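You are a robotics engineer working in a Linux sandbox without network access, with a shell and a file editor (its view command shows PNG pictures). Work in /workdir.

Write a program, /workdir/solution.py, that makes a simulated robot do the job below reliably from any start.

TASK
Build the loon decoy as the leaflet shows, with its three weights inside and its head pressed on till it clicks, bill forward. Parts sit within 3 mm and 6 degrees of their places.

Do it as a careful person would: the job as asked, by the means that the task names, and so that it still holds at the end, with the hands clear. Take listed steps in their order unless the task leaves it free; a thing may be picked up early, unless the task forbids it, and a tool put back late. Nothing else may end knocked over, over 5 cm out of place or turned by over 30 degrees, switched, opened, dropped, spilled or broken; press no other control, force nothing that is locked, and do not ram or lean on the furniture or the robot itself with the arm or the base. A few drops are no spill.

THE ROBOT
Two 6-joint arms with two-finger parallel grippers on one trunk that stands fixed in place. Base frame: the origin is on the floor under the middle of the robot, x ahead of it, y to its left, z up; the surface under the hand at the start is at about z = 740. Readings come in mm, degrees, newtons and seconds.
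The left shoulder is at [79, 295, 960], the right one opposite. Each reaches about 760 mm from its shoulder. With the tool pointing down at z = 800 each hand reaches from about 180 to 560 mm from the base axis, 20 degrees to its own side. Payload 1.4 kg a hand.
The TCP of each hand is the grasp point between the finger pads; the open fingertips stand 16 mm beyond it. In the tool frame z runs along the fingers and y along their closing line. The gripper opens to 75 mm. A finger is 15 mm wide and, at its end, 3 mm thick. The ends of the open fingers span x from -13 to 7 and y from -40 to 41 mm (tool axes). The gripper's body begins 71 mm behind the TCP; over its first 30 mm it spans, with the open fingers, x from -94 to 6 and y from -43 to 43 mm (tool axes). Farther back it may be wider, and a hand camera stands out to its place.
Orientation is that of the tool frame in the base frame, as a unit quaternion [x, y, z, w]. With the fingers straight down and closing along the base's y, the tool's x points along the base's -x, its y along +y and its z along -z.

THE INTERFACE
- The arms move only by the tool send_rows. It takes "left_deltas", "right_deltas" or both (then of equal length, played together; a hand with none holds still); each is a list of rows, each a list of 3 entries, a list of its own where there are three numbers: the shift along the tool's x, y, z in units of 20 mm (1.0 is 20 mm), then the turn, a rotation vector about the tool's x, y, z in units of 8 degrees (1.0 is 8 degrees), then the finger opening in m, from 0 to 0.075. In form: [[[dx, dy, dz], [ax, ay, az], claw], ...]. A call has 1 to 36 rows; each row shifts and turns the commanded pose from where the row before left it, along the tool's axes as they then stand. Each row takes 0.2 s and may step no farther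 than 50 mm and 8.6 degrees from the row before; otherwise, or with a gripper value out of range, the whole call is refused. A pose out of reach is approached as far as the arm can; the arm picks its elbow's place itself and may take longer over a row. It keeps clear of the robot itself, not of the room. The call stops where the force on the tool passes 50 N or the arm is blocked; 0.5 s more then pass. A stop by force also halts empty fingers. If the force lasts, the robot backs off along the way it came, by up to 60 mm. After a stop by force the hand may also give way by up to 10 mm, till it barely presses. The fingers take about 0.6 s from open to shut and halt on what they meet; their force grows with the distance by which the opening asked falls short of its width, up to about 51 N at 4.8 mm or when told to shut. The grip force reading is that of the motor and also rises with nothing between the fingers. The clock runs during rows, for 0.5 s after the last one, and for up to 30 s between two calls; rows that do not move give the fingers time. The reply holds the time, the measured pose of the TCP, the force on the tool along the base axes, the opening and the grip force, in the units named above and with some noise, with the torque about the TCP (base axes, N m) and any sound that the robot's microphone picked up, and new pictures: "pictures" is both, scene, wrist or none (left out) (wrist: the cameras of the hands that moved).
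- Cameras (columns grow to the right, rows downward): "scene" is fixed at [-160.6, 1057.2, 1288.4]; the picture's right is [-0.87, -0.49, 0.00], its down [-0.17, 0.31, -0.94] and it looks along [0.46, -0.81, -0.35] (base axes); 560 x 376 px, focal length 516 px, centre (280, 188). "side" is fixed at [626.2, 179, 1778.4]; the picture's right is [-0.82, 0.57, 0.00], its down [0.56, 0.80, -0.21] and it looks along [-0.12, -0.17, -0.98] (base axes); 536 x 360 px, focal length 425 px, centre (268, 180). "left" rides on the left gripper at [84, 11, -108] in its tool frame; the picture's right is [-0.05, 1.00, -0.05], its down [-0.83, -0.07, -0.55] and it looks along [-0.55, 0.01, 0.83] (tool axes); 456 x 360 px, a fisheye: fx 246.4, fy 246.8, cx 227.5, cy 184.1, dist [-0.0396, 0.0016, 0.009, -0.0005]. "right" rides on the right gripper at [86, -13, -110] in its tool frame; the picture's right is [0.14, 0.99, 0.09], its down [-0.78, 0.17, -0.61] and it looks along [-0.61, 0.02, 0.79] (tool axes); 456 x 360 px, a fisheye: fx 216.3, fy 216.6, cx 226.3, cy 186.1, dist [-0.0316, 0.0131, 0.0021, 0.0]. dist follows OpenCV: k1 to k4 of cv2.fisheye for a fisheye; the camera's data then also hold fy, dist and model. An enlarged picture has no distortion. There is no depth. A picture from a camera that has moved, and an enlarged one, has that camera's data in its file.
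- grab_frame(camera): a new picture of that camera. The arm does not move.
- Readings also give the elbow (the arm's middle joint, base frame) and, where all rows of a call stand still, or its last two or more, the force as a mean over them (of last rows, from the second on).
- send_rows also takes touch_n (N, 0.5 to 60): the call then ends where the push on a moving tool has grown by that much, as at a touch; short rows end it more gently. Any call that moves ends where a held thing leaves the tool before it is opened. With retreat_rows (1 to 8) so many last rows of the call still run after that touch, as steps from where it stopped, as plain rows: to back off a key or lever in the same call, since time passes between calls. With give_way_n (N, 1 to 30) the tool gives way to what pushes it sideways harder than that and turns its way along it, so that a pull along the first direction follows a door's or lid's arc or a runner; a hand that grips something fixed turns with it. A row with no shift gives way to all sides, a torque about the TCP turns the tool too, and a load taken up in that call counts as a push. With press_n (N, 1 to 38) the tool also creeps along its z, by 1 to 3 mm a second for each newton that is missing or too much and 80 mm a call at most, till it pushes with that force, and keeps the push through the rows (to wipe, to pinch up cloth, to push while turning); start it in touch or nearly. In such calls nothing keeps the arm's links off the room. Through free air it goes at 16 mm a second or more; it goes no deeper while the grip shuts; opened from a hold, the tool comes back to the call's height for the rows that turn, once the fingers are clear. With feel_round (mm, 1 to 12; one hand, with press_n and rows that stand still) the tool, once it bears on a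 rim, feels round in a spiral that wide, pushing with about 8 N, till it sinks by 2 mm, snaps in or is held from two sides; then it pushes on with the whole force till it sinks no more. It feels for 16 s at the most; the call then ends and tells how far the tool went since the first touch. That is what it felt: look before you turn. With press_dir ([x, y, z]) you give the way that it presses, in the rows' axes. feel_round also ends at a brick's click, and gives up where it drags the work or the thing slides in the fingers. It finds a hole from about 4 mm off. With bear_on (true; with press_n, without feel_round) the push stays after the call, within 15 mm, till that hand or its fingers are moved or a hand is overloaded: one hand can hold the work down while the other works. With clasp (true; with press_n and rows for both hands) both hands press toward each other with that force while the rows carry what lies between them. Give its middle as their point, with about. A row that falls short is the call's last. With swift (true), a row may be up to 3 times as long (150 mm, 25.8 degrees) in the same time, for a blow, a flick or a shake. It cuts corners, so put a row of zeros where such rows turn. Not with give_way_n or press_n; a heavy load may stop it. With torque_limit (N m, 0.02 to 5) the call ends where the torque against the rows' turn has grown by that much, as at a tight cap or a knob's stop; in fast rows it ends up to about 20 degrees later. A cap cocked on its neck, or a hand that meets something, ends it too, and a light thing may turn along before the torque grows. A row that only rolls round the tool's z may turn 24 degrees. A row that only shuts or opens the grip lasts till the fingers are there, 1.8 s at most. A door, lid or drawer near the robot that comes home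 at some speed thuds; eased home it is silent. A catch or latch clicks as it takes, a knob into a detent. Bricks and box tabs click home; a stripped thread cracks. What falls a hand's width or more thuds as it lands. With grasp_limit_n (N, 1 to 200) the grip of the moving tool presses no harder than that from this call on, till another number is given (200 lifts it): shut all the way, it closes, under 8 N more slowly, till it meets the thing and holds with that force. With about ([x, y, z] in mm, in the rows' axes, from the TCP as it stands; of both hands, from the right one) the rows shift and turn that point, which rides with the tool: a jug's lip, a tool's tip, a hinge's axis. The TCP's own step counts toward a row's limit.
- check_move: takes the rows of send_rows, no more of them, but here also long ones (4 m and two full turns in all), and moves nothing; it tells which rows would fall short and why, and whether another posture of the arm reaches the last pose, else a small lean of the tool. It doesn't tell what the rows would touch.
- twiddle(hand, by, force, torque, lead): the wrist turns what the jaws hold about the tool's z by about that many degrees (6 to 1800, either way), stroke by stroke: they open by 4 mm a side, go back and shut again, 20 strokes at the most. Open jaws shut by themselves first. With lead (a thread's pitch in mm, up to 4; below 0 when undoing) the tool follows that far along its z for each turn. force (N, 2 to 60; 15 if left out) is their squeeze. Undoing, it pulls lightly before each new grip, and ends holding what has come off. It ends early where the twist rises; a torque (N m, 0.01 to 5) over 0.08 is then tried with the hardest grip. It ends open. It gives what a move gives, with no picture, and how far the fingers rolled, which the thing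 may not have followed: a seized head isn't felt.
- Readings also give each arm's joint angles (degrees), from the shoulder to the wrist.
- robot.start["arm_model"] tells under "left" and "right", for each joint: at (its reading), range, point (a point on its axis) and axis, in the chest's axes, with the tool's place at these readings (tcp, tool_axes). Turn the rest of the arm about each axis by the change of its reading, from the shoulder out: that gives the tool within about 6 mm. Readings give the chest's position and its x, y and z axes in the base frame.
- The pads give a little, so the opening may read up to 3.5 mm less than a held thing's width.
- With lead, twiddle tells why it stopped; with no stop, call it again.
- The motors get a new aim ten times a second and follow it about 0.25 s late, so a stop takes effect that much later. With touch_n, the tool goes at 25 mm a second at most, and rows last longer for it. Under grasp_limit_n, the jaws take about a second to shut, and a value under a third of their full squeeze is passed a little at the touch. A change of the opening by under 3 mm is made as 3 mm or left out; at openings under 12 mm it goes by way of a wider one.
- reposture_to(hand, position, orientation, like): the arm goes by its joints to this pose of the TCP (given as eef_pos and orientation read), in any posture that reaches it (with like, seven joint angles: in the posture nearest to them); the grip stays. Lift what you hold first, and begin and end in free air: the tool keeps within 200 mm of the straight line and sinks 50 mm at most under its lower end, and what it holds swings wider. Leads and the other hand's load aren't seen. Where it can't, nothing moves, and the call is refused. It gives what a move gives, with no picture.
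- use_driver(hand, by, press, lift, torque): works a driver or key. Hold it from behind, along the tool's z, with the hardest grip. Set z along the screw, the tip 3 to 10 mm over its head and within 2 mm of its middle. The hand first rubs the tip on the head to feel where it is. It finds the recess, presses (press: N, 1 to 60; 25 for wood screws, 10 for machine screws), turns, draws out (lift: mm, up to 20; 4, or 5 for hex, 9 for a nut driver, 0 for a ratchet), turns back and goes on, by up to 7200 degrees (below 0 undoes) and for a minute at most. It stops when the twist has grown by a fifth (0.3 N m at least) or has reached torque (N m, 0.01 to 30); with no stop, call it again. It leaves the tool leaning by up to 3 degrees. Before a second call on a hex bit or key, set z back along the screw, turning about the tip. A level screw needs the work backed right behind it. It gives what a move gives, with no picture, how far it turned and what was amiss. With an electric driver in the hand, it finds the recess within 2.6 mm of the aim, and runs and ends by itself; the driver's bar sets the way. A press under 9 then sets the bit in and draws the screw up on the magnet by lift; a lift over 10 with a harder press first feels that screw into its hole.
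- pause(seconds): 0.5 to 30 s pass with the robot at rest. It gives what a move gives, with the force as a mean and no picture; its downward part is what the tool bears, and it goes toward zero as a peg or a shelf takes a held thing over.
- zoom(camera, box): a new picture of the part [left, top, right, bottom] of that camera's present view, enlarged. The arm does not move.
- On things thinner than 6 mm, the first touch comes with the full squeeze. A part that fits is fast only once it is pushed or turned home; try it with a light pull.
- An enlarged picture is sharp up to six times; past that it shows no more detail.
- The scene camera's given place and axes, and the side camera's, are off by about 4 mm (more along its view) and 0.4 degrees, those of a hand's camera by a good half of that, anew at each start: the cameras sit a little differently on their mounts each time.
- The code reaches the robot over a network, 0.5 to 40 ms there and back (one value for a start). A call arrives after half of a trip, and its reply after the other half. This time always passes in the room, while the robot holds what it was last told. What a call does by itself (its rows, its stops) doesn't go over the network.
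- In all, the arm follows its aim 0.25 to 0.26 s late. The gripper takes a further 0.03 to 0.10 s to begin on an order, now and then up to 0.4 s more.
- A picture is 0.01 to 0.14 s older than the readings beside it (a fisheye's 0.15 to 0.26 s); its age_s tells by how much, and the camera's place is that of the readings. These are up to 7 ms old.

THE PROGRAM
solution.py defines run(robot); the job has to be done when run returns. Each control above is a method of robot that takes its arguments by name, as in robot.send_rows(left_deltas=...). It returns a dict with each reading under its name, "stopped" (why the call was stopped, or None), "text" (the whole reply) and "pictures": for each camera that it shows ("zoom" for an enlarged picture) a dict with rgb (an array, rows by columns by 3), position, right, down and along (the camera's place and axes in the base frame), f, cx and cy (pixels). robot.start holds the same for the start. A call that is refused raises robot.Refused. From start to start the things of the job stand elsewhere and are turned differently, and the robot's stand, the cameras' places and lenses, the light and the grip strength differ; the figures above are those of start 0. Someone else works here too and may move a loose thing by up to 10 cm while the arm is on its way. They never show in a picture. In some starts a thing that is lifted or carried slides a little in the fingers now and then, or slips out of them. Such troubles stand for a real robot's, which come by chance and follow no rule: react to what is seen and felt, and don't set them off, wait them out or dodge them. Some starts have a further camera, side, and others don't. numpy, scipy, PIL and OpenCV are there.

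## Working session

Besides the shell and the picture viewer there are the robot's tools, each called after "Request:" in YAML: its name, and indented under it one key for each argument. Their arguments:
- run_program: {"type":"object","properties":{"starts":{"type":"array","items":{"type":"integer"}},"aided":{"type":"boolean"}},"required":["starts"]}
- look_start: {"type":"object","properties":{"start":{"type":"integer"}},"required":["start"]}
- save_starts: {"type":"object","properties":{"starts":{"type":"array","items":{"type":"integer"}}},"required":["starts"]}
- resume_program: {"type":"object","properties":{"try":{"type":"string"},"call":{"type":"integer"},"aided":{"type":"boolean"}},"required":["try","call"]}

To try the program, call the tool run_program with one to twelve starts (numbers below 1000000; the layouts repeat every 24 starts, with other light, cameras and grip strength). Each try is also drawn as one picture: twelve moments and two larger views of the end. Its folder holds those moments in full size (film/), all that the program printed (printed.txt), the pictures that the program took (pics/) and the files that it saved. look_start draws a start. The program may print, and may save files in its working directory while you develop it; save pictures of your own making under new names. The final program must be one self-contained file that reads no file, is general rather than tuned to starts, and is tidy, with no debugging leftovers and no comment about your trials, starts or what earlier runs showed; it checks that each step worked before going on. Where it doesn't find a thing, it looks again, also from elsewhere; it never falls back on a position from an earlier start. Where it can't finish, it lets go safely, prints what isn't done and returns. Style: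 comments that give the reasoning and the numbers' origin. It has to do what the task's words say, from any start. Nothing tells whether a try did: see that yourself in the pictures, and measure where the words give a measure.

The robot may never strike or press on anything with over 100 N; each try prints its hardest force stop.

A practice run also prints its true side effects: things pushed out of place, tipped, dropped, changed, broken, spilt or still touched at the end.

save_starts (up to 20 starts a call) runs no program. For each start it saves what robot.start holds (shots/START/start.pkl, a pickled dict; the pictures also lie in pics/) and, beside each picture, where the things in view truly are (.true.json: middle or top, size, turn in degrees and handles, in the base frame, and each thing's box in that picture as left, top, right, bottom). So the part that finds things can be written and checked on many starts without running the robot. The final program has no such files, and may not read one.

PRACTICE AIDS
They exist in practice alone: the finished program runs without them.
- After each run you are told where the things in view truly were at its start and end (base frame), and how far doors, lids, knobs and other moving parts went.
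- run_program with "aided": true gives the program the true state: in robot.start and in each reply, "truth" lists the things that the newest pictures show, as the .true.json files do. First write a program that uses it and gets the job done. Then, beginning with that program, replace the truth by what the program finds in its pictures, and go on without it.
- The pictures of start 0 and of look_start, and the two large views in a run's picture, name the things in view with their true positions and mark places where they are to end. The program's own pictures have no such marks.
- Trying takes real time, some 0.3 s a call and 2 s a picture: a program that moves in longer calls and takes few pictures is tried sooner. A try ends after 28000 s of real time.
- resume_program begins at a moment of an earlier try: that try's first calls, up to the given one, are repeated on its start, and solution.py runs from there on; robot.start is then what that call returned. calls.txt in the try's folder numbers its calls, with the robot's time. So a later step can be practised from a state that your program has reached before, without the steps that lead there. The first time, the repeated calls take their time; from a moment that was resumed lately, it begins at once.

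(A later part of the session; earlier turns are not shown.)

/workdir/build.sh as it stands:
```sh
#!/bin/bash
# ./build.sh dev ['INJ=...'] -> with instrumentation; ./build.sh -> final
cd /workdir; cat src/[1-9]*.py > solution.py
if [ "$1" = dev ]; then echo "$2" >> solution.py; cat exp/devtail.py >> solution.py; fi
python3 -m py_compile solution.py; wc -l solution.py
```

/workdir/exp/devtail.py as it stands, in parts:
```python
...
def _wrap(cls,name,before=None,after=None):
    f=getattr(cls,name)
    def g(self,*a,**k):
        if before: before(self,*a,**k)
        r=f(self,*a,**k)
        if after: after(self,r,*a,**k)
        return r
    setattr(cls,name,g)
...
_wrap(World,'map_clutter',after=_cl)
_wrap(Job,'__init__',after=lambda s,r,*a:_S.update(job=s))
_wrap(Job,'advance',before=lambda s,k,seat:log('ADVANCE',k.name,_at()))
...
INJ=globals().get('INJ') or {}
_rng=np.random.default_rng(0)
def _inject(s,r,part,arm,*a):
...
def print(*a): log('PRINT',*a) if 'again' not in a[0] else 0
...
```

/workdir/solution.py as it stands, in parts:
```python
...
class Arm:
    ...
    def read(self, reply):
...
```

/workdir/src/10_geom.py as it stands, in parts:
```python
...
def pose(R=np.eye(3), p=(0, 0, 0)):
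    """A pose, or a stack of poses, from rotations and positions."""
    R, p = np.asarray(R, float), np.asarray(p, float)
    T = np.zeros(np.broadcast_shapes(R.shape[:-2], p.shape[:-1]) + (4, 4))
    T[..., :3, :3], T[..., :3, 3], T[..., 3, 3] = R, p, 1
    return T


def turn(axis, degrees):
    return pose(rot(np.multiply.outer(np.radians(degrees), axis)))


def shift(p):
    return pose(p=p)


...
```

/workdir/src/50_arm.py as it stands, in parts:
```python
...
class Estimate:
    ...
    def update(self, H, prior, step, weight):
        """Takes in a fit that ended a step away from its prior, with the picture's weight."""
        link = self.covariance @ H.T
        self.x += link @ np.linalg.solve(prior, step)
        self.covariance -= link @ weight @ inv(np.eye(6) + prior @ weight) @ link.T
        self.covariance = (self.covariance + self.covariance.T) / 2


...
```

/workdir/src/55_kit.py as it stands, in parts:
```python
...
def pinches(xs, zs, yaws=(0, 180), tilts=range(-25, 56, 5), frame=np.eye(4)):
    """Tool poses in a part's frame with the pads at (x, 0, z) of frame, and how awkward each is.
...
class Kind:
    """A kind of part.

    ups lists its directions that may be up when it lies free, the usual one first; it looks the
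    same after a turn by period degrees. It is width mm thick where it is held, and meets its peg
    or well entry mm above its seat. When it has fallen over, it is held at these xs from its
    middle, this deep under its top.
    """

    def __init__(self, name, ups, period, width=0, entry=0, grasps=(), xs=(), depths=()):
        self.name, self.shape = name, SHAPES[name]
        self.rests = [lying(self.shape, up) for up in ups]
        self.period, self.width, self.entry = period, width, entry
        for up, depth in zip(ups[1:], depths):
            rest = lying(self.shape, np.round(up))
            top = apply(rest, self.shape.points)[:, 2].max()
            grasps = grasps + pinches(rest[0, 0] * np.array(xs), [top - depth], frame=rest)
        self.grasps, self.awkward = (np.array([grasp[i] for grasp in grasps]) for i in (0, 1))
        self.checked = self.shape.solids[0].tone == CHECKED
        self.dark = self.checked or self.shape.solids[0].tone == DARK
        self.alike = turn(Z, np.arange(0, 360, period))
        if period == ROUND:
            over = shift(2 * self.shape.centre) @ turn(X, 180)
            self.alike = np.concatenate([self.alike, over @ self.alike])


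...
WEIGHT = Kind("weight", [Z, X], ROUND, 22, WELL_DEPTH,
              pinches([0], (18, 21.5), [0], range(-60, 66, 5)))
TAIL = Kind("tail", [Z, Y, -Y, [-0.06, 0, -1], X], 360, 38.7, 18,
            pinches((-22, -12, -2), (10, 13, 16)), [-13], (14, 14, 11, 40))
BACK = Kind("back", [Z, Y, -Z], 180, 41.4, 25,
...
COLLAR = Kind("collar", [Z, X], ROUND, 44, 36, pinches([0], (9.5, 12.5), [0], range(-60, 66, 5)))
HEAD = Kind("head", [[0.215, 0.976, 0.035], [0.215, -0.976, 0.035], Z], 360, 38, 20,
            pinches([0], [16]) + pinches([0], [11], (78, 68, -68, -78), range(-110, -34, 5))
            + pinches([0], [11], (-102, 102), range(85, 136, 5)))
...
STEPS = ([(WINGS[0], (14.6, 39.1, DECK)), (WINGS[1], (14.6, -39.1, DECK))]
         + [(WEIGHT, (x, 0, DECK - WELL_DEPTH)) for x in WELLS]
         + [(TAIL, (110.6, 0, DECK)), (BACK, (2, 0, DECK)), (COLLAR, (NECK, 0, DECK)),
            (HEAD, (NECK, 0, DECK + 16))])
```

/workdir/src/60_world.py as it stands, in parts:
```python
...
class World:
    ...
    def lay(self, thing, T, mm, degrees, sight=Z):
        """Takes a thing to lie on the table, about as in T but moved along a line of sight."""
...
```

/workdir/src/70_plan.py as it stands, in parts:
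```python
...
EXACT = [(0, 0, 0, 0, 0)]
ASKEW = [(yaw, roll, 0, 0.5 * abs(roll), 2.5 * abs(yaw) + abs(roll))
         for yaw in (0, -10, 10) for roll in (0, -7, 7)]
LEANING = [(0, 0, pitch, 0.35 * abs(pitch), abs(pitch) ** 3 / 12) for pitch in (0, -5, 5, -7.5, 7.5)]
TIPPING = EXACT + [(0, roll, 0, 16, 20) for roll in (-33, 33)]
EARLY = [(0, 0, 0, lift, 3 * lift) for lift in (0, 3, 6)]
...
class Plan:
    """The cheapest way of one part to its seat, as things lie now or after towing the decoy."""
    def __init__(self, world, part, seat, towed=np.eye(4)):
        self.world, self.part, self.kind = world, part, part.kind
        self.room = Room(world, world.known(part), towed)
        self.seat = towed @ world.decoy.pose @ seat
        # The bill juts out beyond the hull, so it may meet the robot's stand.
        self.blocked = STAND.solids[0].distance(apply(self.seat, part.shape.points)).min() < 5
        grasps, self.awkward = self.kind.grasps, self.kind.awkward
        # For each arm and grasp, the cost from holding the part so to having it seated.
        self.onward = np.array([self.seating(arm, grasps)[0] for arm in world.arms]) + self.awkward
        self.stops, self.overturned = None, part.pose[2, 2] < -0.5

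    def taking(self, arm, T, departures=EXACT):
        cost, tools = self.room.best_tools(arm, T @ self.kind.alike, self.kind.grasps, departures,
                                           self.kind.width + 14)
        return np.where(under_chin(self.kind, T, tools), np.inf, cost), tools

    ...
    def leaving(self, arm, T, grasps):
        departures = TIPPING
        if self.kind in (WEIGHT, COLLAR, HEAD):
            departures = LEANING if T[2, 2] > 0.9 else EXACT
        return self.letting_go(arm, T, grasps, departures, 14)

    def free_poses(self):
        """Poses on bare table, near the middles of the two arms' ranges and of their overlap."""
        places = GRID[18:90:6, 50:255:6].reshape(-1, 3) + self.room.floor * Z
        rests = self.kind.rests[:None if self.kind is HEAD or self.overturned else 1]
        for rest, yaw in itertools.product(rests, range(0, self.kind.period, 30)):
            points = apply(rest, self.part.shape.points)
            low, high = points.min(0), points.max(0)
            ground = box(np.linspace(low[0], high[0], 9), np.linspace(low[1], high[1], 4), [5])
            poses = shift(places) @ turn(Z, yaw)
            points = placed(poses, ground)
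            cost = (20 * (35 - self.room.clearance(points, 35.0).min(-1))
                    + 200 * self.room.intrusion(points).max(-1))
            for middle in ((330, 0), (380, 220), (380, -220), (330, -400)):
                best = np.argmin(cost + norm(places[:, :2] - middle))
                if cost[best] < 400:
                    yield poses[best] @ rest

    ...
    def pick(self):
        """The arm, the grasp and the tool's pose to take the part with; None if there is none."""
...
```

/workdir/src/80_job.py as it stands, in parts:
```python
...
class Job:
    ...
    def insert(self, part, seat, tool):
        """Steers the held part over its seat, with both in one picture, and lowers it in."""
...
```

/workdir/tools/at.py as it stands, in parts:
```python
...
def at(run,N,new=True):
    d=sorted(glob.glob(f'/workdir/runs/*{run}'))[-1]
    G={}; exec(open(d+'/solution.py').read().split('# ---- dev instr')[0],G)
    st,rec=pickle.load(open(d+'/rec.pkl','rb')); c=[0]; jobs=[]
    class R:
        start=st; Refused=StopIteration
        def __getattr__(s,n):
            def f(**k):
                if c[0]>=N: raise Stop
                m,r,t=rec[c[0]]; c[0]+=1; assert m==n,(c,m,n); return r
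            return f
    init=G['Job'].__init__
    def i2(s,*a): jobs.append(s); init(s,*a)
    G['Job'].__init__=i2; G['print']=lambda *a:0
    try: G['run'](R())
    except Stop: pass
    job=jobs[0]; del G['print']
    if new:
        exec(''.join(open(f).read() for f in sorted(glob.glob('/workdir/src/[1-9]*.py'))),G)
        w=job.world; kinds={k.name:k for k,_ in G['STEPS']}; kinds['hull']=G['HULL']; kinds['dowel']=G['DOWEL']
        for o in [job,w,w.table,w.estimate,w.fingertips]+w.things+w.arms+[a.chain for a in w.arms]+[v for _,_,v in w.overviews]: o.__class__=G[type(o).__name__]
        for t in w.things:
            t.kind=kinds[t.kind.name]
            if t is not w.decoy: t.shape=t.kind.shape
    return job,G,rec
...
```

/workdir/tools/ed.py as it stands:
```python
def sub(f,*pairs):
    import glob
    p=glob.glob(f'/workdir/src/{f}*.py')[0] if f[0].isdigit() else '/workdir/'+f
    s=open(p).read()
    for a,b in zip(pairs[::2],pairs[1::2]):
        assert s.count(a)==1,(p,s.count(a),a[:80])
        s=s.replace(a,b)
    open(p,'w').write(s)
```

```bash
cd /workdir && for d in runs/026*; do echo $d; grep -v "^      k" $d/log.txt | grep -A12 INJECT | grep "FOUND\|pick\|set_down\|width" | cut -c1-150; done; cat src/20_shapes.py
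```

```text
runs/026_start0
    FOUND wing+ [540. 249. 741.] yaw -108 tilt 0
  pick left [540. 249. 741.] yaw -108 tilt 0 | tool [554. 290. 763.] yaw -108 tilt 20 roll 0 pad [-40.    0.   12.5] slack 9 [c86 cpu24]
    FOUND wing+ [610. 267. 741.] yaw -106 tilt 0
  pick left [610. 267. 741.] yaw -106 tilt 0 | tool [611. 277. 764.] yaw -106 tilt 9 roll 7 pad [-10.    0.    9.5] slack 20 [c98 cpu35]
    FOUND wing- [446. 278. 765.] yaw -82 tilt 167
    FOUND wing- [450. 285. 765.] yaw -59 tilt 166
runs/026_start1
    FOUND wing+ [531. 158. 745.] yaw -107 tilt 0
  pick left [531. 158. 745.] yaw -107 tilt 0 | tool [534. 166. 764.] yaw 73 tilt 5 roll 0 pad [-10.    0.    9.5] slack 33 [c85 cpu36]
    width 31.6
  set_down [298.  55. 762.] yaw 150 tilt 33 | tool [311.  60. 777.] yaw -27 tilt 32 [c99 cpu36]
  pick right [300.  57. 744.] yaw 144 tilt 0 | tool [308.  51. 767.] yaw -36 tilt 0 roll 0 pad [-10.    0.   12.5] slack 33 [c104 cpu37]
    FOUND wing- [375. 153. 761.] yaw -103 tilt 90
    FOUND wing- [379. 154. 761.] yaw -93 tilt 91
runs/026_start2
    FOUND wing+ [520. 197. 757.] yaw -86 tilt 169
    FOUND wing+ [514. 186. 757.] yaw -47 tilt 167
runs/026_start4
    FOUND wing+ [609. 104. 738.] yaw -121 tilt 0
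  pick left [609. 104. 738.] yaw -121 tilt 0 | tool [611. 110. 760.] yaw -128 tilt 26 roll 7 pad [-10.    0.    9.5] slack 14 [c110 cpu38]
    width 32.2
  set_down [304. -93. 755.] yaw 60 tilt 33 | tool [294. -93. 773.] yaw 45 tilt 36 [c132 cpu39]
  pick right [300. -93. 738.] yaw 58 tilt 0 | tool [ 288. -112.  761.] yaw 58 tilt 10 roll 0 pad [-25.    0.   12.5] slack 44 [c141 cpu39]
    FOUND wing- [497. 185. 762.] yaw -67 tilt 167
    FOUND wing- [498. 189. 762.] yaw -55 tilt 166
runs/026_start6
    FOUND wing+ [578. -17. 736.] yaw -98 tilt 0
  pick left [578. -17. 736.] yaw -98 tilt 0 | tool [583.  26. 758.] yaw 89 tilt 21 roll -7 pad [-40.    0.    9.5] slack 9 [c88 cpu38]
    width 32.1
  set_down [271.  30. 736.] yaw -120 tilt 0 | tool [291.  68. 760.] yaw 66 tilt 18 [c104 cpu39]
  pick right [270.  29. 736.] yaw -120 tilt 0 | tool [275.  38. 758.] yaw 60 tilt 0 roll 0 pad [-10.    0.   12.5] slack 39 [c109 cpu39]
    FOUND wing- [433.  51. 760.] yaw -122 tilt 165
    FOUND wing- [427.  57. 760.] yaw -144 tilt 167
runs/026_start7
    FOUND wing+ [671. -69. 767.] yaw 151 tilt 167
# ---------------------------------------------------------------------------
# Shapes: convex solids, whose outlines show in a picture, and rims (edges on a face).
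# ---------------------------------------------------------------------------
# How the inside of an edge looks against its outside.
DARK, CHECKED, PALE, SHADED, STEEL = range(5)


class Solid:
    """Its outline is known well enough to be traced only above the height known_from."""

    def __init__(self, points, tone, known_from=-np.inf):
        self.points, self.tone, self.known_from = np.asarray(points, float), tone, known_from
        self.traced = self.points[:, 2].max() > known_from
        self.planes = np.unique(ConvexHull(self.points).equations.round(4), axis=0)
        self.centre = (self.points.min(0) + self.points.max(0)) / 2
        self.radius = norm(self.points - self.centre).max()

    def outline(self, eye):
        """Indices of the points on the outline seen from eye, clockwise in the picture."""
        ahead = unit(self.centre - eye)
        right = unit(np.cross(ahead, X if abs(ahead[0]) < 0.8 else Y))
        q = (self.points - eye) @ np.array([right, np.cross(ahead, right), ahead]).T
        flat = 1000 * q[:, :2] / np.maximum(q[:, 2:], 1)
        return cv2.convexHull(flat.astype(np.float32), returnPoints=False)[:, 0]

    def entry(self, eye, rays, grow):
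        """Distance at which unit rays from eye enter the solid grown by some mm; inf on a miss."""
        out = np.full(len(rays), np.inf)
        near = norm(np.cross(rays, self.centre - eye)) < self.radius + grow
        if near.any():
            rate = rays[near] @ self.planes[:, :3].T
            t = (grow - self.planes @ np.r_[eye, 1]) / np.where(rate == 0, 1e-9, rate)
            first = np.where(rate < 0, t, 0).max(1)
            out[near] = np.where(first < np.where(rate >= 0, t, np.inf).min(1), first, np.inf)
        return out

    def distance(self, points):
        """About how far points lie outside the solid; below zero inside."""
        return (points @ self.planes[:, :3].T + self.planes[:, 3]).max(-1)


class Rim:
    known_from = -np.inf

    def __init__(self, points, tone, normal=Z):
        self.points, self.tone, self.normal = np.asarray(points, float), tone, normal

    def outline(self, eye):
        """As Solid.outline; a rim seen at a grazing angle or from behind has none."""
        sight = unit(eye - self.points.mean(0))
        if dot(sight, self.normal) < 0.25:
            return np.zeros(0, int)
        winding = np.cross(self.points, np.roll(self.points, -1, 0)).sum(0)
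        return np.arange(len(self.points))[::-1 if dot(winding, sight) > 0 else 1]


class Shape:
    """A thing's solids and rims; its true edges lie within tolerance mm of theirs.

    An assembly of parts has gaps up to some mm wide that are too dark to show an edge.
    """

    def __init__(self, solids, rims=(), tolerance=0.45, gaps=0):
        self.solids, self.rims, self.tolerance, self.gaps = list(solids), list(rims), tolerance, gaps
        self.points = np.vstack([s.points for s in self.solids])
        self.centre = (self.points.min(0) + self.points.max(0)) / 2
        self.radius = norm(self.points - self.centre).max()

    def moved(self, T):
        return Shape([Solid(apply(T, s.points), s.tone, s.known_from) for s in self.solids],
                     [Rim(apply(T, r.points), r.tone, unit(T[:3, :3] @ r.normal))
                      for r in self.rims])

    def __add__(self, other):
        return Shape(self.solids + other.solids, self.rims + other.rims, tolerance=0.8, gaps=4)


def circle(r, z, x=0.0, y=0.0, n=24):
    a = np.arange(n) * 2 * np.pi / n
    return np.c_[x + r * np.cos(a), y + r * np.sin(a), np.full(n, float(z))]


def lathe(profile, x=0.0, y=0.0, n=24):
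    """Points of an upright turned body, from (radius, height) pairs."""
    return np.vstack([circle(r, z, x, y, n) for r, z in profile])


def oval(z, length, width, power, taper=0.0, n=48):
    """A superellipse with these half axes, narrower toward +x by taper."""
    c, s, _ = circle(1, 0, n=n).T
    x = np.sign(c) * np.abs(c) ** (2 / power)
    y = np.sign(s) * np.abs(s) ** (2 / power) * (1 - taper * x)
    return np.c_[length * x, width * y, np.full(n, float(z))]


def box(xs, ys, zs):
    return np.array(list(itertools.product(xs, ys, zs)), float)


# The kit's dimensions, measured from enlarged pictures of its parts. In each part's frame x runs
# aft and z up from the face on which it is to sit.
DECK = 41.0
WELLS = (-36.0, 2.0, 40.0)
WELL_DEPTH = 12.8
NECK = -95.0


def make_hull():
    deck = oval(DECK, 134.9, 56.7, 2.34, 0.13)
    belly = [oval(z, a, b, 2.34, 0.13) for z, a, b in ((0, 95, 41), (12, 124, 52), (25, 133, 55))]
    small = [(4, DECK), (4, DECK + 15.8), (2.3, DECK + 17.8)]
    pegs = [lathe(small, x, y, 12) for x, y in
            ((-30, 36.6), (-30, -36.6), (35, 36.6), (35, -36.6), (87, 0), (112, 0))]
    pegs.append(lathe([(5.9, DECK), (5.9, DECK + 33.4), (3.6, DECK + 36)], NECK, 0, 16))
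    body = Solid(np.vstack(belly + [deck]), PALE, DECK - 0.5)
    return Shape([body] + [Solid(peg, SHADED) for peg in pegs],
                 [Rim(circle(11.4, DECK, x), SHADED) for x in WELLS])


def make_wing(side):
    """side is the sign of y on the curved edge; the flat edge faces the hull's middle."""
    x, y = np.array([(-80.5, 3.1), (-80.5, 8.7), (-79, 13.7), (-74, 19.6), (-66, 26.4), (-55, 29.4),
                     (-40, 31.8), (-22, 32), (0, 31.1), (20, 28.7), (40, 25.2), (60, 18),
                     (72, 12.2), (81.7, 4.7), (81.7, 2.6), (70, 1.5), (50, 0), (-55, 0),
                     (-70, 1.2)]).T
    layers = [np.c_[x * long + aft, side * (y * wide - 16.5), np.full(len(x), z)]
              for z, long, aft, wide in ((0, 1, 0, 1), (14.3, 1, 0, 1), (19.9, 0.97, -0.2, 0.88),
                                         (24.3, 0.85, -1.7, 0.56))]
    return Shape([Solid(np.vstack(layers), CHECKED)],
                 [Rim(circle(4.4, 24.1, hole, -2.9 * side), SHADED) for hole in (-44.9, 20.1)])


def make_back():
    layers = ((0, 68.8, 20.6), (20.2, 68.8, 20.6), (35, 59.7, 20.8), (41, 50.9, 17.9),
              (45.1, 37.6, 12))
    return Shape([Solid(np.vstack([oval(*layer, 6.5) for layer in layers]), CHECKED)])


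def make_tail():
    sections = ((-36.8, 18.45, 0.9, 22.3), (-35.9, 19.35, 0, 23.2), (9.2, 19.35, 0, 18.8),
                (40.5, 6.2, 11.5, 19.8), (41.4, 5.3, 12.4, 18.9))
    points = [box([x], [a - w, w - a], [low + b, high - b])
              for x, w, low, high in sections for a, b in ((0, 0.9), (0.9, 0))]
    return Shape([Solid(np.vstack(points), DARK)],
                 [Rim(circle(4.45, 22.7, -23.2), SHADED), Rim(circle(4.45, 21.4, 1.8), SHADED)])


def make_head():
    a = np.radians(np.arange(-80, 81, 16))
    skull = lathe(zip(np.cos(a), np.sin(a)), n=20)[:, ::-1] * [33.4, 19, 19.7] + [-8.9, 0, 50.2]
    bill = lathe([(9.1, -34), (5.9, -60), (1.1, -86.7)], n=12)[:, ::-1] + [0, 0, 47.9]
    neck = lathe([(19.1, 0), (19.1, 20.3), (15.3, 48)], n=32)
    return Shape([Solid(p, DARK) for p in (neck, skull, bill)], [Rim(circle(6.5, 0), SHADED, -Z)])


SHAPES = {
    "hull": make_hull(), "wing+": make_wing(1), "wing-": make_wing(-1), "back": make_back(),
    "tail": make_tail(), "head": make_head(),
    "weight": Shape([Solid(lathe([(8.5, 0), (11, 2.5), (11, 24.3), (8.5, 27)]), STEEL)],
                    [Rim(circle(8.5, 27), STEEL), Rim(circle(8.5, 0), STEEL, -Z)]),
    "collar": Shape([Solid(lathe([(22.6, 0), (22.6, 16)], n=36), STEEL)],
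                    [Rim(circle(22.6, 16, n=36), PALE), Rim(circle(6.45, 16), SHADED)]),
    "dowel": Shape([Solid(lathe([(9.5, 0), (9.5, 48)]), DARK),
                    Solid(lathe([(4.5, 48), (4.5, 60)], n=12), PALE, np.inf)], tolerance=0.8),
}


# The room that is left round a dowel.
BERTH = Shape([Solid(lathe([(18, 0), (18, 68)], n=12), DARK)])
# The robot's own stand in the base frame, with 8 mm to spare.
STAND = Shape([Solid(box((-200, 168), (-443, 443), (700, 868)), DARK)])

# Sections of the finger on the tool's +y side, from its tip: z, x from, x to, y from, y to.
FINGER = ((14.6, -3.9, 6.9, 0, 2.3), (1, -15.8, 7, 0, 4.3), (-23.6, -37.7, 7.5, 1.35, 9.9),
          (-52, -58, 9.8, 2, 25), (-62, -94, 9.8, 2, 27))


@functools.lru_cache(None)
def fingers(opening):
    """Both fingers in the tool's frame. Only their lower halves are known well enough to trace."""
    solids = []
    for side in (1, -1):
        sections = [box((x0, x1), (opening / 2 + y0, opening / 2 + y1), [z]) * [1, side, 1]
                    for z, x0, x1, y0, y1 in FINGER]
        solids += [Solid(np.vstack(sections[i:i + 2]), DARK, -23.5) for i in range(4)]
    return Shape(solids + [Solid(box((-94, 6), (-50, 50), (-170, -60)), DARK, 0)])


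def hand_points(opening):
    """Points on the hand and its camera, in the tool's frame, to keep clear of things."""
    table = np.array(FINGER)
    points = []
    for z in (16, 11, 6, 1, -5, -11, -17, -24, -33, -42, -52):
        _, x0, x1, y0, y1 = (np.interp(-z, -table[:, 0], column) for column in table.T)
        xs = np.linspace(x0, x1, int((x1 - x0) / 11) + 2)
        points.append(box(xs, opening / 2 + np.array([y0, y1]), [z]))
    points.append(box((-94, -76), opening / 2 + np.array([2, 25]), [-54]))
    points.append(box(np.linspace(-90, 6, 6), (10, 30, 50), [-66]))
    points.append(box([-90], (10, 30, 50), [-92]))
    points.append(box((78, 106), (0, 25), (-102, -130)))
    points.append([(43, 0, -50), (64, 0, -80)])  # the camera's line of sight
    points.append(box((-80, -44, -8), (0, 36), (-120, -190)))
    points = np.vstack(points)
    return np.vstack([points, points * [1, -1, 1]])
```

```bash
cd /workdir && cat > /tmp/t1.py <<'EOF'
import sys; sys.path.insert(0,'/workdir/tools')
from at import *
import time
job,G,rec=at('026_start0',180); globals().update(G)
pickle_ok=True
w=job.world; part=[t for t in w.things if t.kind.name=='wing-'][0]
print(part.pose)
p=Plan(w,part,shift(STEPS[1][1])); t=time.time(); p.stops=list(p.free_poses()); k=p.kind
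print(len(k.grasps),len(p.stops))
n0=4*2*2*17; n1=3*2*17
grp=lambda c:[round(float(c[a:b].min()),0) for a,b in ((0,n0),(n0,n0+n1),(n0+n1,n0+2*n1),(n0+2*n1,n0+3*n1))]
for a in w.arms: print('take now',a.side,grp(p.taking(a,part.pose,ASKEW)[0]))
for r in k.rests:
    st=[T for T in p.stops if abs(T[2,:3]-r[2,:3]).max()<1e-3]
    for a in w.arms:
        print(r[2,:3],len(st),a.side,'take',grp(np.min([p.taking(a,T)[0] for T in st],0)),'leave',grp(np.min([p.leaving(a,T,k.grasps)[0] for T in st],0)))
EOF
OMP_NUM_THREADS=1 python3 /tmp/t1.py; cat src/40_chain.py src/50_arm.py
```

```text
# ---------------------------------------------------------------------------
# An arm's kinematics: a turret, three parallel joints, the wrist's yaw and the roll.
# ---------------------------------------------------------------------------
class Chain:
    def __init__(self, start, side):
        model, real = start["arm_model"][side], [0, 1, 3, 4, 5, 6]  # the third joint is fixed
        chest = pose(np.array(start["chest axes"]).T, start["chest position"])
        self.at, self.range = np.array(model["at"])[real], np.array(model["range"])[real]
        self.point = apply(chest, np.array(model["point"])[real])
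        self.axis = unit(np.array(model["axis"])[real] @ chest[:3, :3].T)
        self.home = chest @ pose(np.array(model["tool_axes"]).T, model["tcp"])
        self.home[:3, :3] = rot(rotvec(self.home[:3, :3]))
        self.wrist = self.point[5] + self.axis[5] * dot(self.point[4] - self.point[5], self.axis[5])

    def forward(self, joints):
        """The tool's pose at these joint angles (degrees)."""
        T = np.eye(4)
        for point, axis, change in zip(self.point, self.axis, np.moveaxis(joints - self.at, -1, 0)):
            R = turn(axis, change)[..., :3, :3]
            T = T @ pose(R, point - R @ point)
        return T @ self.home

    def inverse(self, T):
        """Joint angles for tool poses, and by how many mm the arm could still stretch there."""
        p, a, level = self.point, self.axis, self.axis[1]
        change = T[..., :3, :3] @ self.home[:3, :3].T
        wrist = T[..., :3, 3] + change @ (self.wrist - self.home[:3, 3]) - p[0]
        turret = angle_about(a[0], self.wrist - p[0], wrist)

        # With the turret turned back, the wrist's three angles follow from the tool's axes.
        wrist = p[0] + spin(wrist, a[0], -turret)
        roll_axis, yaw_axis = (spin(change @ a[i], a[0], -turret) for i in (5, 4))
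        yaw = np.arcsin(np.clip(dot(level, roll_axis), -1, 1)) - np.arcsin(dot(level, a[5]))
        yaw = yaw * np.sign(dot(level, np.cross(a[4], a[5])))
        pitch = angle_about(level, spin(a[5], a[4], yaw), roll_axis)
        roll = angle_about(a[5], a[4], spin(spin(yaw_axis, level, -pitch), a[4], -yaw))

        # Upper arm and forearm form a triangle with the line from shoulder to wrist.
        line = wrist + spin(p[3] - self.wrist, level, pitch) - p[1]
        upper, fore = p[2] - p[1], p[3] - p[2]
        bend = angle_about(level, upper, fore)
        cosine = (dot(line, line) - dot(upper, upper) - dot(fore, fore)) / 2 / norm(upper) / norm(fore)
        elbow = np.sign(bend) * np.arccos(np.clip(cosine, -1, 1)) - bend
        shoulder = angle_about(level, upper + spin(fore, level, elbow), line)
        angles = np.stack([turret, shoulder, elbow, pitch - shoulder - elbow, yaw, roll], -1)
        middle = self.range.mean(1)
        joints = (self.at + np.degrees(angles) - middle + 180) % 360 - 180 + middle
        return joints, norm(upper) + norm(fore) - norm(line)

    def slack(self, joints, stretch):
        """How far the arm is from its nearest limit, in degrees of a joint or mm of stretch."""
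        room = np.minimum(joints - self.range[:, 0], self.range[:, 1] - joints).min(-1)
        return np.minimum(room, stretch)


# ---------------------------------------------------------------------------
# What is known: one Kalman filter holds the arms' errors, the table's height and the places of
# the things. Every look at a thing that lies flat on the table thus also calibrates the arm.
# ---------------------------------------------------------------------------
class Estimate:
    def __init__(self):
        self.x, self.covariance = np.zeros(0), np.zeros((0, 0))

    def add(self, values, sigmas):
        """Takes on new unknowns and returns their slots."""
        slots = len(self.x) + np.arange(len(sigmas))
        self.x = np.pad(self.x, (0, len(slots)))
        self.covariance = np.pad(self.covariance, (0, len(slots)))
        self.reset(slots, values, sigmas)
        return slots

    def reset(self, slots, values, sigmas):
        self.x[slots] = values
        self.covariance[slots] = self.covariance[:, slots] = 0
        self.covariance[slots, slots] = np.square(sigmas)

    def fade(self, slots, kept, sigmas):
        """Keeps only a share of what is known of errors that change by themselves."""
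        self.x[slots] *= kept
        self.covariance[slots] *= kept
        self.covariance[:, slots] *= kept
        self.covariance[slots, slots] += (1 - kept ** 2) * np.square(sigmas)

    def slopes(self, predict, slots, pivot):
        """How the pose that predict() gives changes with each unknown."""
        mean, H = predict(), np.zeros((6, len(self.x)))
        for slot in slots:
            self.x[slot] += 0.01
            H[:, slot] = step_between(mean, predict(), pivot) / 0.01
            self.x[slot] -= 0.01
        return H

    def update(self, H, prior, step, weight):
        """Takes in a fit that ended a step away from its prior, with the picture's weight."""
        link = self.covariance @ H.T
        self.x += link @ np.linalg.solve(prior, step)
        self.covariance -= link @ weight @ inv(np.eye(6) + prior @ weight) @ link.T
        self.covariance = (self.covariance + self.covariance.T) / 2


class Setback(Exception):
    """A step didn't work; it can be tried again after a new look."""


# How much an arm's errors change with its posture: six joints (degrees) and a shift (mm).
PLAY = [0.15, 0.15, 0.25, 0.5, 0.5, 0.5, 0.8, 0.8, 0.8]


class Arm:
    """One arm with its hand. It takes true poses and turns them into what its motors read."""

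    def __init__(self, robot, side, estimate):
        self.robot, self.side, self.estimate = robot, side, estimate
        self.chain = Chain(robot.start, side)
        # Unknown are the joints' offsets and the hand's shift, their play, and the camera's shift.
        self.slots = estimate.add(0, [0.7, 0.7, 1.2, 3, 2, 2, 3, 3, 5] + PLAY + [2.5, 2.5, 3])
        self.clicked = False
        self.read(robot.start)
        self.opening, self.last_look = 75.0, self.joints
        self.mount = inv(self.reading) @ View(robot.start["pictures"][side]).pose

    def read(self, reply):
        self.reply = reply
        self.reading = pose(Rotation.from_quat(reply[self.side + "_orientation"]).as_matrix(),
                            reply[self.side + "_eef_pos"])
        self.joints = self.chain.inverse(self.reading)[0]
        self.width = reply[self.side + "_grip_width"]
        self.force = np.array(reply[self.side + "_wrist_force"])
        self.clicked |= bool(re.search("heard:.*(snap|click)", reply["text"]))

    def errors(self):
        """The joints' offsets, and a shift that leaves the hand's first place nearly as read."""
        offsets, moved = np.split(self.estimate.x[self.slots[:18]].reshape(2, 9).sum(0), [6])
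        swung = self.chain.forward(self.chain.at + offsets) - self.chain.home
        return offsets, moved - swung[:3, 3]

    def pose_at(self, joints):
        offsets, moved = self.errors()
        return shift(moved) @ self.chain.forward(joints + offsets)

    @property
    def pose(self):
        return self.pose_at(self.joints)

    @property
    def camera(self):
        """The camera's pose in the tool's frame."""
        return shift(self.estimate.x[self.slots[18:]]) @ self.mount

    def solve(self, T):
        """The joint readings that give true tool poses T, and their slack."""
        offsets, moved = self.errors()
        joints, stretch = self.chain.inverse(shift(-moved) @ T)
        return joints - offsets, self.chain.slack(joints - offsets, stretch)

    def follow(self, path, rest=0, **options):
        """Goes through a list of joint readings, then rests some rows. True unless it was stopped.

        Rows add to the commanded pose and the path starts at the measured one, so each move also
        makes up for the way by which the soft joints had fallen short.
        """
        poses = self.chain.forward(np.vstack([self.joints, *path]))
        rows = []
        for step in inv(poses[:-1]) @ poses[1:]:
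            swing = rotvec(step[:3, :3])
            count = int(max(norm(step[:3, 3]) / 45, np.degrees(norm(swing)) / 8)) + 1
            rows += [[(step[:3, 3] @ rot(swing * k / count) / count / 20).tolist(),
                      (np.degrees(swing) / count / 8).tolist()] for k in range(count)]
        rows = [row + [self.opening / 1000] for row in rows + [[[0, 0, 0], [0, 0, 0]]] * rest]
        for first in range(0, len(rows), 36):
            self.read(self.robot.send_rows(**{self.side + "_deltas": rows[first:first + 36]},
                                           **options))
            if self.reply["stopped"]:
                return False
        return True

    def move(self, T, pace=20, rest=0, **options):
        """Goes straight to T, at pace mm a row."""
        step = step_between(self.pose, T, np.zeros(3))
        count = int(max(norm(step[:3]), 200 * norm(step[3:])) / pace) + 1
        line = between(self.pose, T, np.arange(1, count + 1) / count)
        return self.follow(self.solve(line)[0], rest, **options)

    def settle(self, T, mm=0.7):
        """Closes in on T. The joints stick and then jump, so corrections are made only in part."""
        for share in (1, 0.7, 0.7, 0.6, 0.6, 0.5, 0.5):
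            if norm((T - self.pose)[:3, 3]) < mm:
                break
            if not self.move(between(self.pose, T, share)):
                raise Setback("the arm was stopped: " + self.reply["stopped"])

    def grip(self, opening):
        """Sets the opening. The fingers may start 0.5 s late, and then need 0.6 s."""
        self.opening = float(np.clip(opening, 0, 75))
        self.follow([], rest=3)

    def look(self):
        """A picture from the hand, after a rest because the pictures lag behind the readings."""
        self.follow([], rest=1, pictures="wrist")
        kept = 0.97 * np.exp(-norm(self.joints - self.last_look) / 60)
        self.estimate.fade(self.slots[9:18], kept, PLAY)
        self.last_look = self.joints
        return View(self.reply["pictures"][self.side])

    def zoom(self, view, points):
        """An enlarged picture of these points of the camera's frame."""
        uv = np.clip(view.project(points), 0, view.size)
        half = np.maximum(np.ptp(uv, axis=0) / 2 + 12, 30)
        middle = (uv.min(0) + uv.max(0)) / 2
        area = np.clip([middle - half, middle + half], 0, view.size).ravel()
        return View(self.robot.zoom(camera=self.side, box=area.tolist())["pictures"]["zoom"])

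Traceback (most recent call last):
  File "/tmp/t1.py", line 4, in <module>
    job,G,rec=at('026_start0',180); globals().update(G)
              ~~^^^^^^^^^^^^^^^^^^
  File "/workdir/tools/at.py", line 19, in at
    try: G['run'](R())
         ~~~~~~~~^^^^^
  File "<string>", line 1881, in run
  File "<string>", line 1862, in build
  File "<string>", line 1841, in advance
  File "<string>", line 1714, in insert
  File "<string>", line 758, in look
KeyError: 'left'
```

```bash
cd /workdir && python3 - <<'EOF'
s=open('tools/at.py').read()
s=s.replace("G={}; exec(open(d+'/solution.py').read().split('# ---- dev instr')[0],G)",
"G={}; src=open(d+'/solution.py').read()\n    if '\\nINJ=dict' in src: exec(src.replace(\"open('log.txt','w')\",\"open('/dev/null','w')\"),G); G['run']=G['_run']; G['_flush']=lambda:G['_S'].update(view=None,fits=[])\n    else: exec(src.split('# ---- dev instr')[0],G)")
open('tools/at.py','w').write(s)
EOF
OMP_NUM_THREADS=1 python3 /tmp/t1.py
```

```text
[[  0.1  -1.   -0.2 445.7]
 [ -1.   -0.1   0.  277.7]
 [ -0.    0.2  -1.  765.3]
 [  0.    0.    0.    1. ]]
578 192
take now left [inf, inf, 20.0, inf]
take now right [inf, inf, inf, inf]
[0. 0. 1.] 48 left take [0.0, inf, inf, inf] leave [0.0, inf, inf, inf]
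[0. 0. 1.] 48 right take [0.0, inf, inf, inf] leave [0.0, inf, inf, inf]
[ 0. -1.  0.] 48 left take [inf, 0.0, inf, inf] leave [205.0, 0.0, 205.0, inf]
[ 0. -1.  0.] 48 right take [inf, 0.0, inf, inf] leave [205.0, 0.0, 205.0, inf]
[ 0.   0.2 -1. ] 48 left take [inf, inf, 25.0, inf] leave [inf, inf, 25.0, 131.0]
[ 0.   0.2 -1. ] 48 right take [inf, inf, 25.0, inf] leave [inf, inf, 25.0, 131.0]
[0. 1. 0.] 48 left take [inf, inf, inf, 0.0] leave [205.0, inf, 205.0, 0.0]
[0. 1. 0.] 48 right take [inf, inf, inf, 0.0] leave [205.0, inf, 205.0, 0.0]
```

```bash
cd /workdir && python3 - <<'EOF'
exec(open('tools/ed.py').read())
sub('70','TIPPING = EXACT + [(0, roll, 0, 16, 20) for roll in (-33, 33)]','TIPPING = EXACT + [(0, roll, 0, 22, 20) for roll in (-31, 31)]',
'self.stops, self.overturned = None, part.pose[2, 2] < -0.5','self.stops, self.overturned = None, part.pose[2, 2] < -0.3',
'rests = self.kind.rests[:None if self.kind is HEAD or self.overturned else 1]','rests = self.kind.rests[:3 if self.kind is HEAD else 2 if self.overturned else 1]')
sub('55','''TAIL = Kind("tail", [Z, Y, -Y, [-0.06, 0, -1], X], 360, 38.7, 18,
            pinches((-22, -12, -2), (10, 13, 16)), [-13], (14, 14, 11, 40))''','''TAIL = Kind("tail", [Z, X, Y, -Y, [-0.06, 0, -1]], 360, 38.7, 18,
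            pinches((-22, -12, -2), (10, 13, 16)), [-13], (40, 14, 14, 11))''',
'''the usual one first; it looks the
    same''','''the usual one first and next the
    one by way of which it is righted from upside down. It looks the
    same''')
EOF
cat >> /tmp/t1.py <<'EOF'
t=time.time(); p=Plan(w,part,shift(STEPS[1][1])); r=p.pick(); print(r and p.cost,time.time()-t)
# all kinds, all rests, at the wing's place
for i in (0,1,2,5,6,7,8):
    kind,seat=STEPS[i]; part.kind=kind; part.shape=kind.shape
    for r in kind.rests[1:]:
        out=[]
        for yaw in (0,100):
            w.lay(part,w.table.pose@shift([450,260,0])@turn(Z,yaw)@r,1,1); p=Plan(w,part,shift(seat)); q=p.pick(); out.append(q and round(p.cost))
        print(kind.name,r[2,:3],out)
EOF
OMP_NUM_THREADS=1 python3 /tmp/t1.py
```

```text
[[  0.1  -1.   -0.2 445.7]
 [ -1.   -0.1   0.  277.7]
 [ -0.    0.2  -1.  765.3]
 [  0.    0.    0.    1. ]]
578 96
take now left [inf, inf, 20.0, inf]
take now right [inf, inf, inf, inf]
[0. 0. 1.] 48 left take [0.0, inf, inf, inf] leave [0.0, 220.0, inf, 220.0]
[0. 0. 1.] 48 right take [0.0, inf, inf, inf] leave [0.0, 220.0, inf, 220.0]
[ 0. -1.  0.] 48 left take [inf, 0.0, inf, inf] leave [220.0, 0.0, 220.0, inf]
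[ 0. -1.  0.] 48 right take [inf, 0.0, inf, inf] leave [220.0, 0.0, 220.0, inf]Traceback (most recent call last):
  File "/tmp/t1.py", line 16, in <module>
    print(r[2,:3],len(st),a.side,'take',grp(np.min([p.taking(a,T)[0] for T in st],0)),'leave',grp(np.min([p.leaving(a,T,k.grasps)[0] for T in st],0)))
                                            ~~~~~~^^^^^^^^^^^^^^^^^^^^^^^^^^^^^^^^^^
    return _wrapreduction(a, np.minimum, 'min', axis, None, out,
                          keepdims=keepdims, initial=initial, where=where)
    return ufunc.reduce(obj, axis, dtype, out, **passkwargs)
           ~~~~~~~~~~~~^^^^^^^^^^^^^^^^^^^^^^^^^^^^^^^^^^^^^
ValueError: zero-size array to reduction operation minimum which has no identity
```

```bash
cd /workdir && sed -i 's/^for r in k.rests:/for r in k.rests[:0]:/' /tmp/t1.py && OMP_NUM_THREADS=1 python3 /tmp/t1.py | tail -n +8
```

```text
569.6567633067208 6.594049453735352
wing+ [0. 1. 0.] [314, 314]
wing+ [ 0.  -0.2 -1. ] [597, 597]
wing+ [ 0. -1.  0.] [360, 360]
wing- [ 0. -1.  0.] [285, 285]
wing- [ 0.   0.2 -1. ] [568, 568]
wing- [0. 1. 0.] [280, 280]
weight [1. 0. 0.] [None, 682]
tail [1. 0. 0.] [211, None]
tail [0. 1. 0.] [None, None]
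tail [ 0. -1.  0.] [None, None]
tail [-0.1  0.  -1. ] [None, None]
back [0. 1. 0.] [304, 304]
back [ 0.  0. -1.] [573, 573]
collar [1. 0. 0.] [93, 693]
head [ 0.2 -1.   0. ] [164, 108]
head [0. 0. 1.] [3, 3]
```

```bash
cd /workdir && cat > /tmp/t2.py <<'EOF'
import sys; sys.path.insert(0,'/workdir/tools')
from at import *
import time
job,G,rec=at('026_start0',180); globals().update(G)
w=job.world; part=[t for t in w.things if t.kind.name=='wing-'][0]
for i in (2,5,7):
    kind,seat=STEPS[i]; part.kind=kind; part.shape=kind.shape
    for r in kind.rests[1:]:
        for yaw in (0,100):
            w.lay(part,w.table.pose@shift([450,260,0])@turn(Z,yaw)@r,1,1); p=Plan(w,part,shift(seat)); q=p.pick()
            tk=p.taking(w.arms[0],part.pose,EXACT if kind in (WEIGHT,COLLAR) else ASKEW)[0]; ok=np.isfinite(tk)
            print(kind.name,part.pose[2,:3],yaw,q and round(p.cost),'take',np.flatnonzero(ok)[[0,-1]] if ok.any() else 0,ok.sum(),tk.min().round(),'onward',p.onward[0][ok][:8],'best',p.onward.min(1), len(p.stops or []))
EOF
OMP_NUM_THREADS=1 python3 /tmp/t2.py
```

```text
weight [1. 0. 0.] 0 None take [ 0 27] 4 9.0 onward [inf inf inf inf] best [19.3 38.4] 4
weight [1. 0. 0.] 100 682 take [24 51] 4 45.0 onward [645.2   inf 631.1   inf] best [19.3 38.4] 4
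tail [1. 0. 0.] 0 211 take [309 322] 14 0.0 onward [inf inf inf inf inf inf inf inf] best [60.7 15.3] 48
tail [1. 0. 0.] 100 None take [306 441] 26 0.0 onward [inf inf inf inf inf inf inf inf] best [60.7 15.3] 48
tail [0. 1. 0.] 0 None take [342 355] 14 0.0 onward [inf inf inf inf inf inf inf inf] best [60.7 15.3] 48
tail [0. 1. 0.] 100 None take [340 369] 25 0.0 onward [inf inf inf inf inf inf inf inf] best [60.7 15.3] 48
tail [ 0. -1.  0.] 0 None take [376 389] 14 0.0 onward [inf inf inf inf inf inf inf inf] best [60.7 15.3] 48
tail [ 0. -1.  0.] 100 None take [374 403] 25 0.0 onward [inf inf inf inf inf inf inf inf] best [60.7 15.3] 48
tail [-0.1  0.  -1. ] 0 None take [427 438] 12 0.0 onward [inf inf inf inf inf inf inf inf] best [60.7 15.3] 96
tail [-0.1  0.  -1. ] 100 None take [409 434] 20 0.0 onward [inf inf inf inf inf inf inf inf] best [60.7 15.3] 96
collar [1. 0. 0.] 0 93 take [ 0 30] 10 9.0 onward [  inf 110.5  75.9  54.   38.3   inf 107.5  72.9] best [ 6.4 51.4] 4
collar [1. 0. 0.] 100 693 take [24 51] 4 43.0 onward [624.3   inf 621.3   inf] best [ 6.4 51.4] 4
```

```bash
cd /workdir && for f in $(grep -l "weight slipped" runs/0[12]*/log.txt); do echo $f; grep -v "^      k" $f | grep -A22 "weight slipped" | grep "FOUND\|pick\|set_down\|SETB\|shove\|insert" | cut -c1-140; done
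```

```text
runs/022_start3/log.txt
  SETBACK the weight slipped out of the fingers [c130 cpu20]
  pick right [ 419. -264.  737.] yaw -150 tilt 0 | tool [ 419. -261.  768.] yaw -90 tilt 20 roll -0 pad [ 0.   0.  21.5] slack 20 [c139 cpu2
  insert tool [495.   5. 800.] yaw 30 tilt 20 slack 46 [c151 cpu24]
  pick right [ 389. -337.  737.] yaw -152 tilt 0 | tool [ 389. -337.  768.] yaw 58 tilt 0 roll 0 pad [ 0.   0.  21.5] slack 58 [c177 cpu24]
  insert tool [507. -28. 798.] yaw -75 tilt 1 slack 17 [c189 cpu25]
    FOUND weight [413.  11. 748.] yaw -36 tilt 90
  pick right [413.  11. 748.] yaw -36 tilt 90 | tool [393.  -4. 755.] yaw 36 tilt 45 roll 1 pad [ 0.  0. 18.] slack 47 [c218 cpu28]
  SETBACK the weight slipped out of the fingers [c230 cpu30]
    FOUND weight [340.  64. 748.] yaw 73 tilt 90
  shove left [340.  64. 748.] yaw 73 tilt 90 -> [355.  73. 748.] yaw 55 tilt 90 | tool [326.  44. 760.] yaw -135 tilt 0 [18.4 15.4  0. ] [c2
    FOUND weight [377.  56. 748.] yaw 157 tilt 91
  pick right [377.  56. 748.] yaw 157 tilt 91 | tool [356.  67. 756.] yaw 152 tilt 36 roll -0 pad [ 0.  0. 18.] slack 35 [c265 cpu40]
    FOUND weight [377.  57. 748.] yaw 135 tilt 90
  pick right [377.  57. 748.] yaw 135 tilt 90 | tool [356.  68. 756.] yaw 152 tilt 35 roll 0 pad [ 0.  0. 18.] slack 35 [c310 cpu47]
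runs/022_start5/log.txt
  SETBACK the weight slipped out of the fingers [c159 cpu27]
    FOUND weight [ 280. -108.  746.] yaw 167 tilt 91
  pick right [ 280. -108.  746.] yaw 167 tilt 91 | tool [ 276. -108.  754.] yaw -5 tilt 34 roll -0 pad [ 0.  0. 18.] slack 20 [c165 cpu29]
  set_down [ 358. -208.  737.] yaw -47 tilt 5 | tool [ 355. -205.  761.] yaw -45 tilt 50 [c187 cpu31]
  pick right [ 359. -211.  735.] yaw 163 tilt 0 | tool [ 359. -208.  766.] yaw -77 tilt 15 roll 0 pad [ 0.   0.  21.5] slack 21 [c192 cpu31]
  insert tool [ 518. -104.  798.] yaw -12 tilt 13 slack 31 [c205 cpu31]
  pick right [ 621. -366.  735.] yaw -150 tilt 0 | tool [ 617. -365.  766.] yaw -15 tilt 25 roll 0 pad [ 0.   0.  21.5] slack 26 [c231 cpu33
  insert tool [ 498. -134.  796.] yaw -42 tilt 24 slack 42 [c241 cpu33]
runs/022_start7/log.txt
  SETBACK the weight slipped out of the fingers [c244 cpu36]
  pick right [ 333. -247.  743.] yaw -148 tilt 0 | tool [ 332. -249.  775.] yaw 47 tilt 10 roll 0 pad [ 0.   0.  21.5] slack 44 [c253 cpu39]
  insert tool [ 546. -245.  806.] yaw 7 tilt 10 slack 32 [c266 cpu39]
    FOUND weight [ 435. -447.  754.] yaw 170 tilt 89
  pick right [ 435. -447.  754.] yaw 170 tilt 89 | tool [ 437. -448.  761.] yaw -7 tilt 46 roll -0 pad [ 0.  0. 18.] slack 39 [c308 cpu42]
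  set_down [ 360. -241.  746.] yaw -105 tilt 4 | tool [ 358. -246.  770.] yaw -105 tilt 40 [c323 cpu43]
  pick right [ 360. -240.  743.] yaw 105 tilt 0 | tool [ 360. -240.  775.] yaw 105 tilt 0 roll 0 pad [ 0.   0.  21.5] slack 33 [c328 cpu43]
runs/024_start21/log.txt
  SETBACK the weight slipped out of the fingers [c193 cpu41]
  pick right [ 235. -227.  736.] yaw -146 tilt 0 | tool [ 235. -229.  768.] yaw 79 tilt 10 roll -0 pad [ 0.   0.  21.5] slack 23 [c201 cpu44
  insert tool [480. -54. 799.] yaw 6 tilt 10 slack 29 [c211 cpu45]
  pick right [ 355. -252.  736.] yaw -147 tilt 0 | tool [ 355. -250.  767.] yaw -87 tilt 10 roll 0 pad [ 0.   0.  21.5] slack 22 [c232 cpu46
  insert tool [475. -91. 799.] yaw -8 tilt 10 slack 34 [c244 cpu47]
    FOUND weight [ 372. -161.  747.] yaw 73 tilt 89
  pick right [ 372. -161.  747.] yaw 73 tilt 89 | tool [ 375. -186.  754.] yaw 98 tilt 44 roll 0 pad [ 0.  0. 18.] slack 27 [c287 cpu56]
runs/025_start3/log.txt
  SETBACK the weight slipped out of the fingers [c180 cpu23]
    FOUND weight [ 329. -325.  748.] yaw 130 tilt 90
  pick right [ 329. -325.  748.] yaw 130 tilt 90 | tool [ 330. -324.  756.] yaw 34 tilt 35 roll -0 pad [ 0.   0.  21.5] slack 29 [c186 cpu27
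  set_down [ 388. -211.  739.] yaw 30 tilt 5 | tool [ 384. -213.  765.] yaw 30 tilt 50 [c200 cpu28]
  pick right [ 390. -209.  737.] yaw -120 tilt 0 | tool [ 390. -209.  768.] yaw -90 tilt 0 roll 0 pad [ 0.   0.  21.5] slack 21 [c205 cpu28]
  insert tool [507. -30. 798.] yaw -76 tilt 2 slack 17 [c217 cpu29]
  pick right [ 390. -337.  737.] yaw -149 tilt 0 | tool [ 390. -337.  768.] yaw 76 tilt 0 roll -0 pad [ 0.   0.  21.5] slack 42 [c242 cpu30]
  insert tool [516. -62. 796.] yaw -76 tilt 0 slack 20 [c257 cpu31]
```

```bash
cd /workdir && python3 - <<'EOF'
exec(open('tools/ed.py').read())
sub('70','TIPPING = EXACT + [(0, roll, 0, 22, 20) for roll in (-31, 31)]','''ROCKING = [(0, 0, pitch, 0.15 * abs(pitch), pitch ** 2 / 8) for pitch in (0, -8, 8, -15, 15)]
TIPPING = [(0, roll, 0, 25, 20) for roll in (-31, 31)]''',
'''        departures = TIPPING
        if self.kind in (WEIGHT, COLLAR, HEAD):
            departures = LEANING if T[2, 2] > 0.9 else EXACT
''','''        departures = {HEAD: LEANING if T[2, 2] > 0.9 else EXACT, WEIGHT: ROCKING, COLLAR: ROCKING,
                      TAIL: ROCKING + TIPPING}.get(self.kind, EXACT + TIPPING)
''')
EOF
OMP_NUM_THREADS=1 python3 /tmp/t2.py
```

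```text
weight [1. 0. 0.] 0 134 take [ 0 27] 4 9.0 onward [  inf 118.8   inf 125.8] best [19.3 38.4] 4
weight [1. 0. 0.] 100 182 take [24 51] 4 45.0 onward [134.8 155.8 141.8 162.8] best [19.3 38.4] 4
tail [1. 0. 0.] 0 158 take [309 322] 14 0.0 onward [inf inf inf inf inf inf inf inf] best [60.7 15.3] 48
tail [1. 0. 0.] 100 None take [306 441] 26 0.0 onward [inf inf inf inf inf inf inf inf] best [60.7 15.3] 48
tail [0. 1. 0.] 0 303 take [342 355] 14 0.0 onward [  inf 314.8 313.5 303.1 304.6 308.7   inf   inf] best [60.7 15.3] 48
tail [0. 1. 0.] 100 280 take [340 369] 25 0.0 onward [  inf   inf   inf 314.8 313.5 303.1 304.6 308.7] best [60.7 15.3] 48
tail [ 0. -1.  0.] 0 289 take [376 389] 14 0.0 onward [  inf 296.  296.  288.9 292.2 299.    inf   inf] best [60.7 15.3] 48
tail [ 0. -1.  0.] 100 289 take [374 403] 25 0.0 onward [  inf   inf   inf 296.  296.  288.9 292.2 299. ] best [60.7 15.3] 48
tail [-0.1  0.  -1. ] 0 217 take [427 438] 12 0.0 onward [inf inf inf inf inf inf inf inf] best [60.7 15.3] 96
tail [-0.1  0.  -1. ] 100 None take [409 434] 20 0.0 onward [inf inf inf inf inf inf inf inf] best [60.7 15.3] 96
collar [1. 0. 0.] 0 93 take [ 0 30] 10 9.0 onward [  inf 110.5  75.9  54.   38.3   inf 107.5  72.9] best [ 6.4 51.4] 4
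collar [1. 0. 0.] 100 191 take [24 51] 4 43.0 onward [121.9   inf 127.9   inf] best [ 6.4 51.4] 4
```

```bash
cd /workdir && python3 - <<'EOF'
exec(open('tools/ed.py').read())
sub('70','rests[:3 if self.kind is HEAD else 2 if self.overturned else 1]','rests[:3 if self.kind is HEAD or self.overturned else 1]')
sub('55','[Z, X, Y, -Y, [-0.06, 0, -1]]','[Z, X, [-0.06, 0, -1], Y, -Y]','(40, 14, 14, 11)','(40, 11, 14, 14)',
'''the usual one first and next the
    one by way of which it is righted from upside down. It looks the
    same after a turn by period degrees. It is width mm thick where it is held, and meets its peg
    or well entry mm above its seat. When it has fallen over, it is held at these xs from its
    middle, this deep under its top.''','''the usual one first; it can be set
    down on the first three. It looks the same after a turn by period degrees. It is width mm thick
    where it is held, and meets its peg or well entry mm above its seat. When it has fallen over, it
    is held at these xs from its middle, this deep under its top.''')
EOF
OMP_NUM_THREADS=1 python3 /tmp/t2.py | grep "tail \[-0.1"; ./build.sh dev 'INJ=dict(drop={"wing+":1,"wing-":1,"weight":2},upto=4,roll=(40,90))'; sed -i 's/_rng=np.random.default_rng(0)/_rng=np.random.default_rng(0)/' exp/devtail.py; python3 - <<'EOF'
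s=open('/workdir/exp/devtail.py').read()
s=s.replace("_wrap(Job,'__init__',after=lambda s,r,*a:_S.update(job=s))","_wrap(Job,'__init__',after=lambda s,r,*a:(_S.update(job=s),globals().update(_rng=np.random.default_rng(int(abs(s.arm.mount[0,3])*1000)+INJ.get('seed',0)))))")
open('/workdir/exp/devtail.py','w').write(s)
EOF
./build.sh dev 'INJ=dict(drop={"wing+":1,"wing-":1,"weight":3},upto=4,roll=(40,90))'
```

```text
tail [-0.1  0.  -1. ] 0 217 take [359 370] 12 0.0 onward [261.2 259.7 258.2 258.7 260.2 261.7 263.2 264.7] best [60.7 15.3] 144
tail [-0.1  0.  -1. ] 100 259 take [341 366] 20 0.0 onward [269.  267.5 261.7 260.2 258.7 258.2 259.7 261.2] best [60.7 15.3] 144
2006 solution.py
2006 solution.py
```

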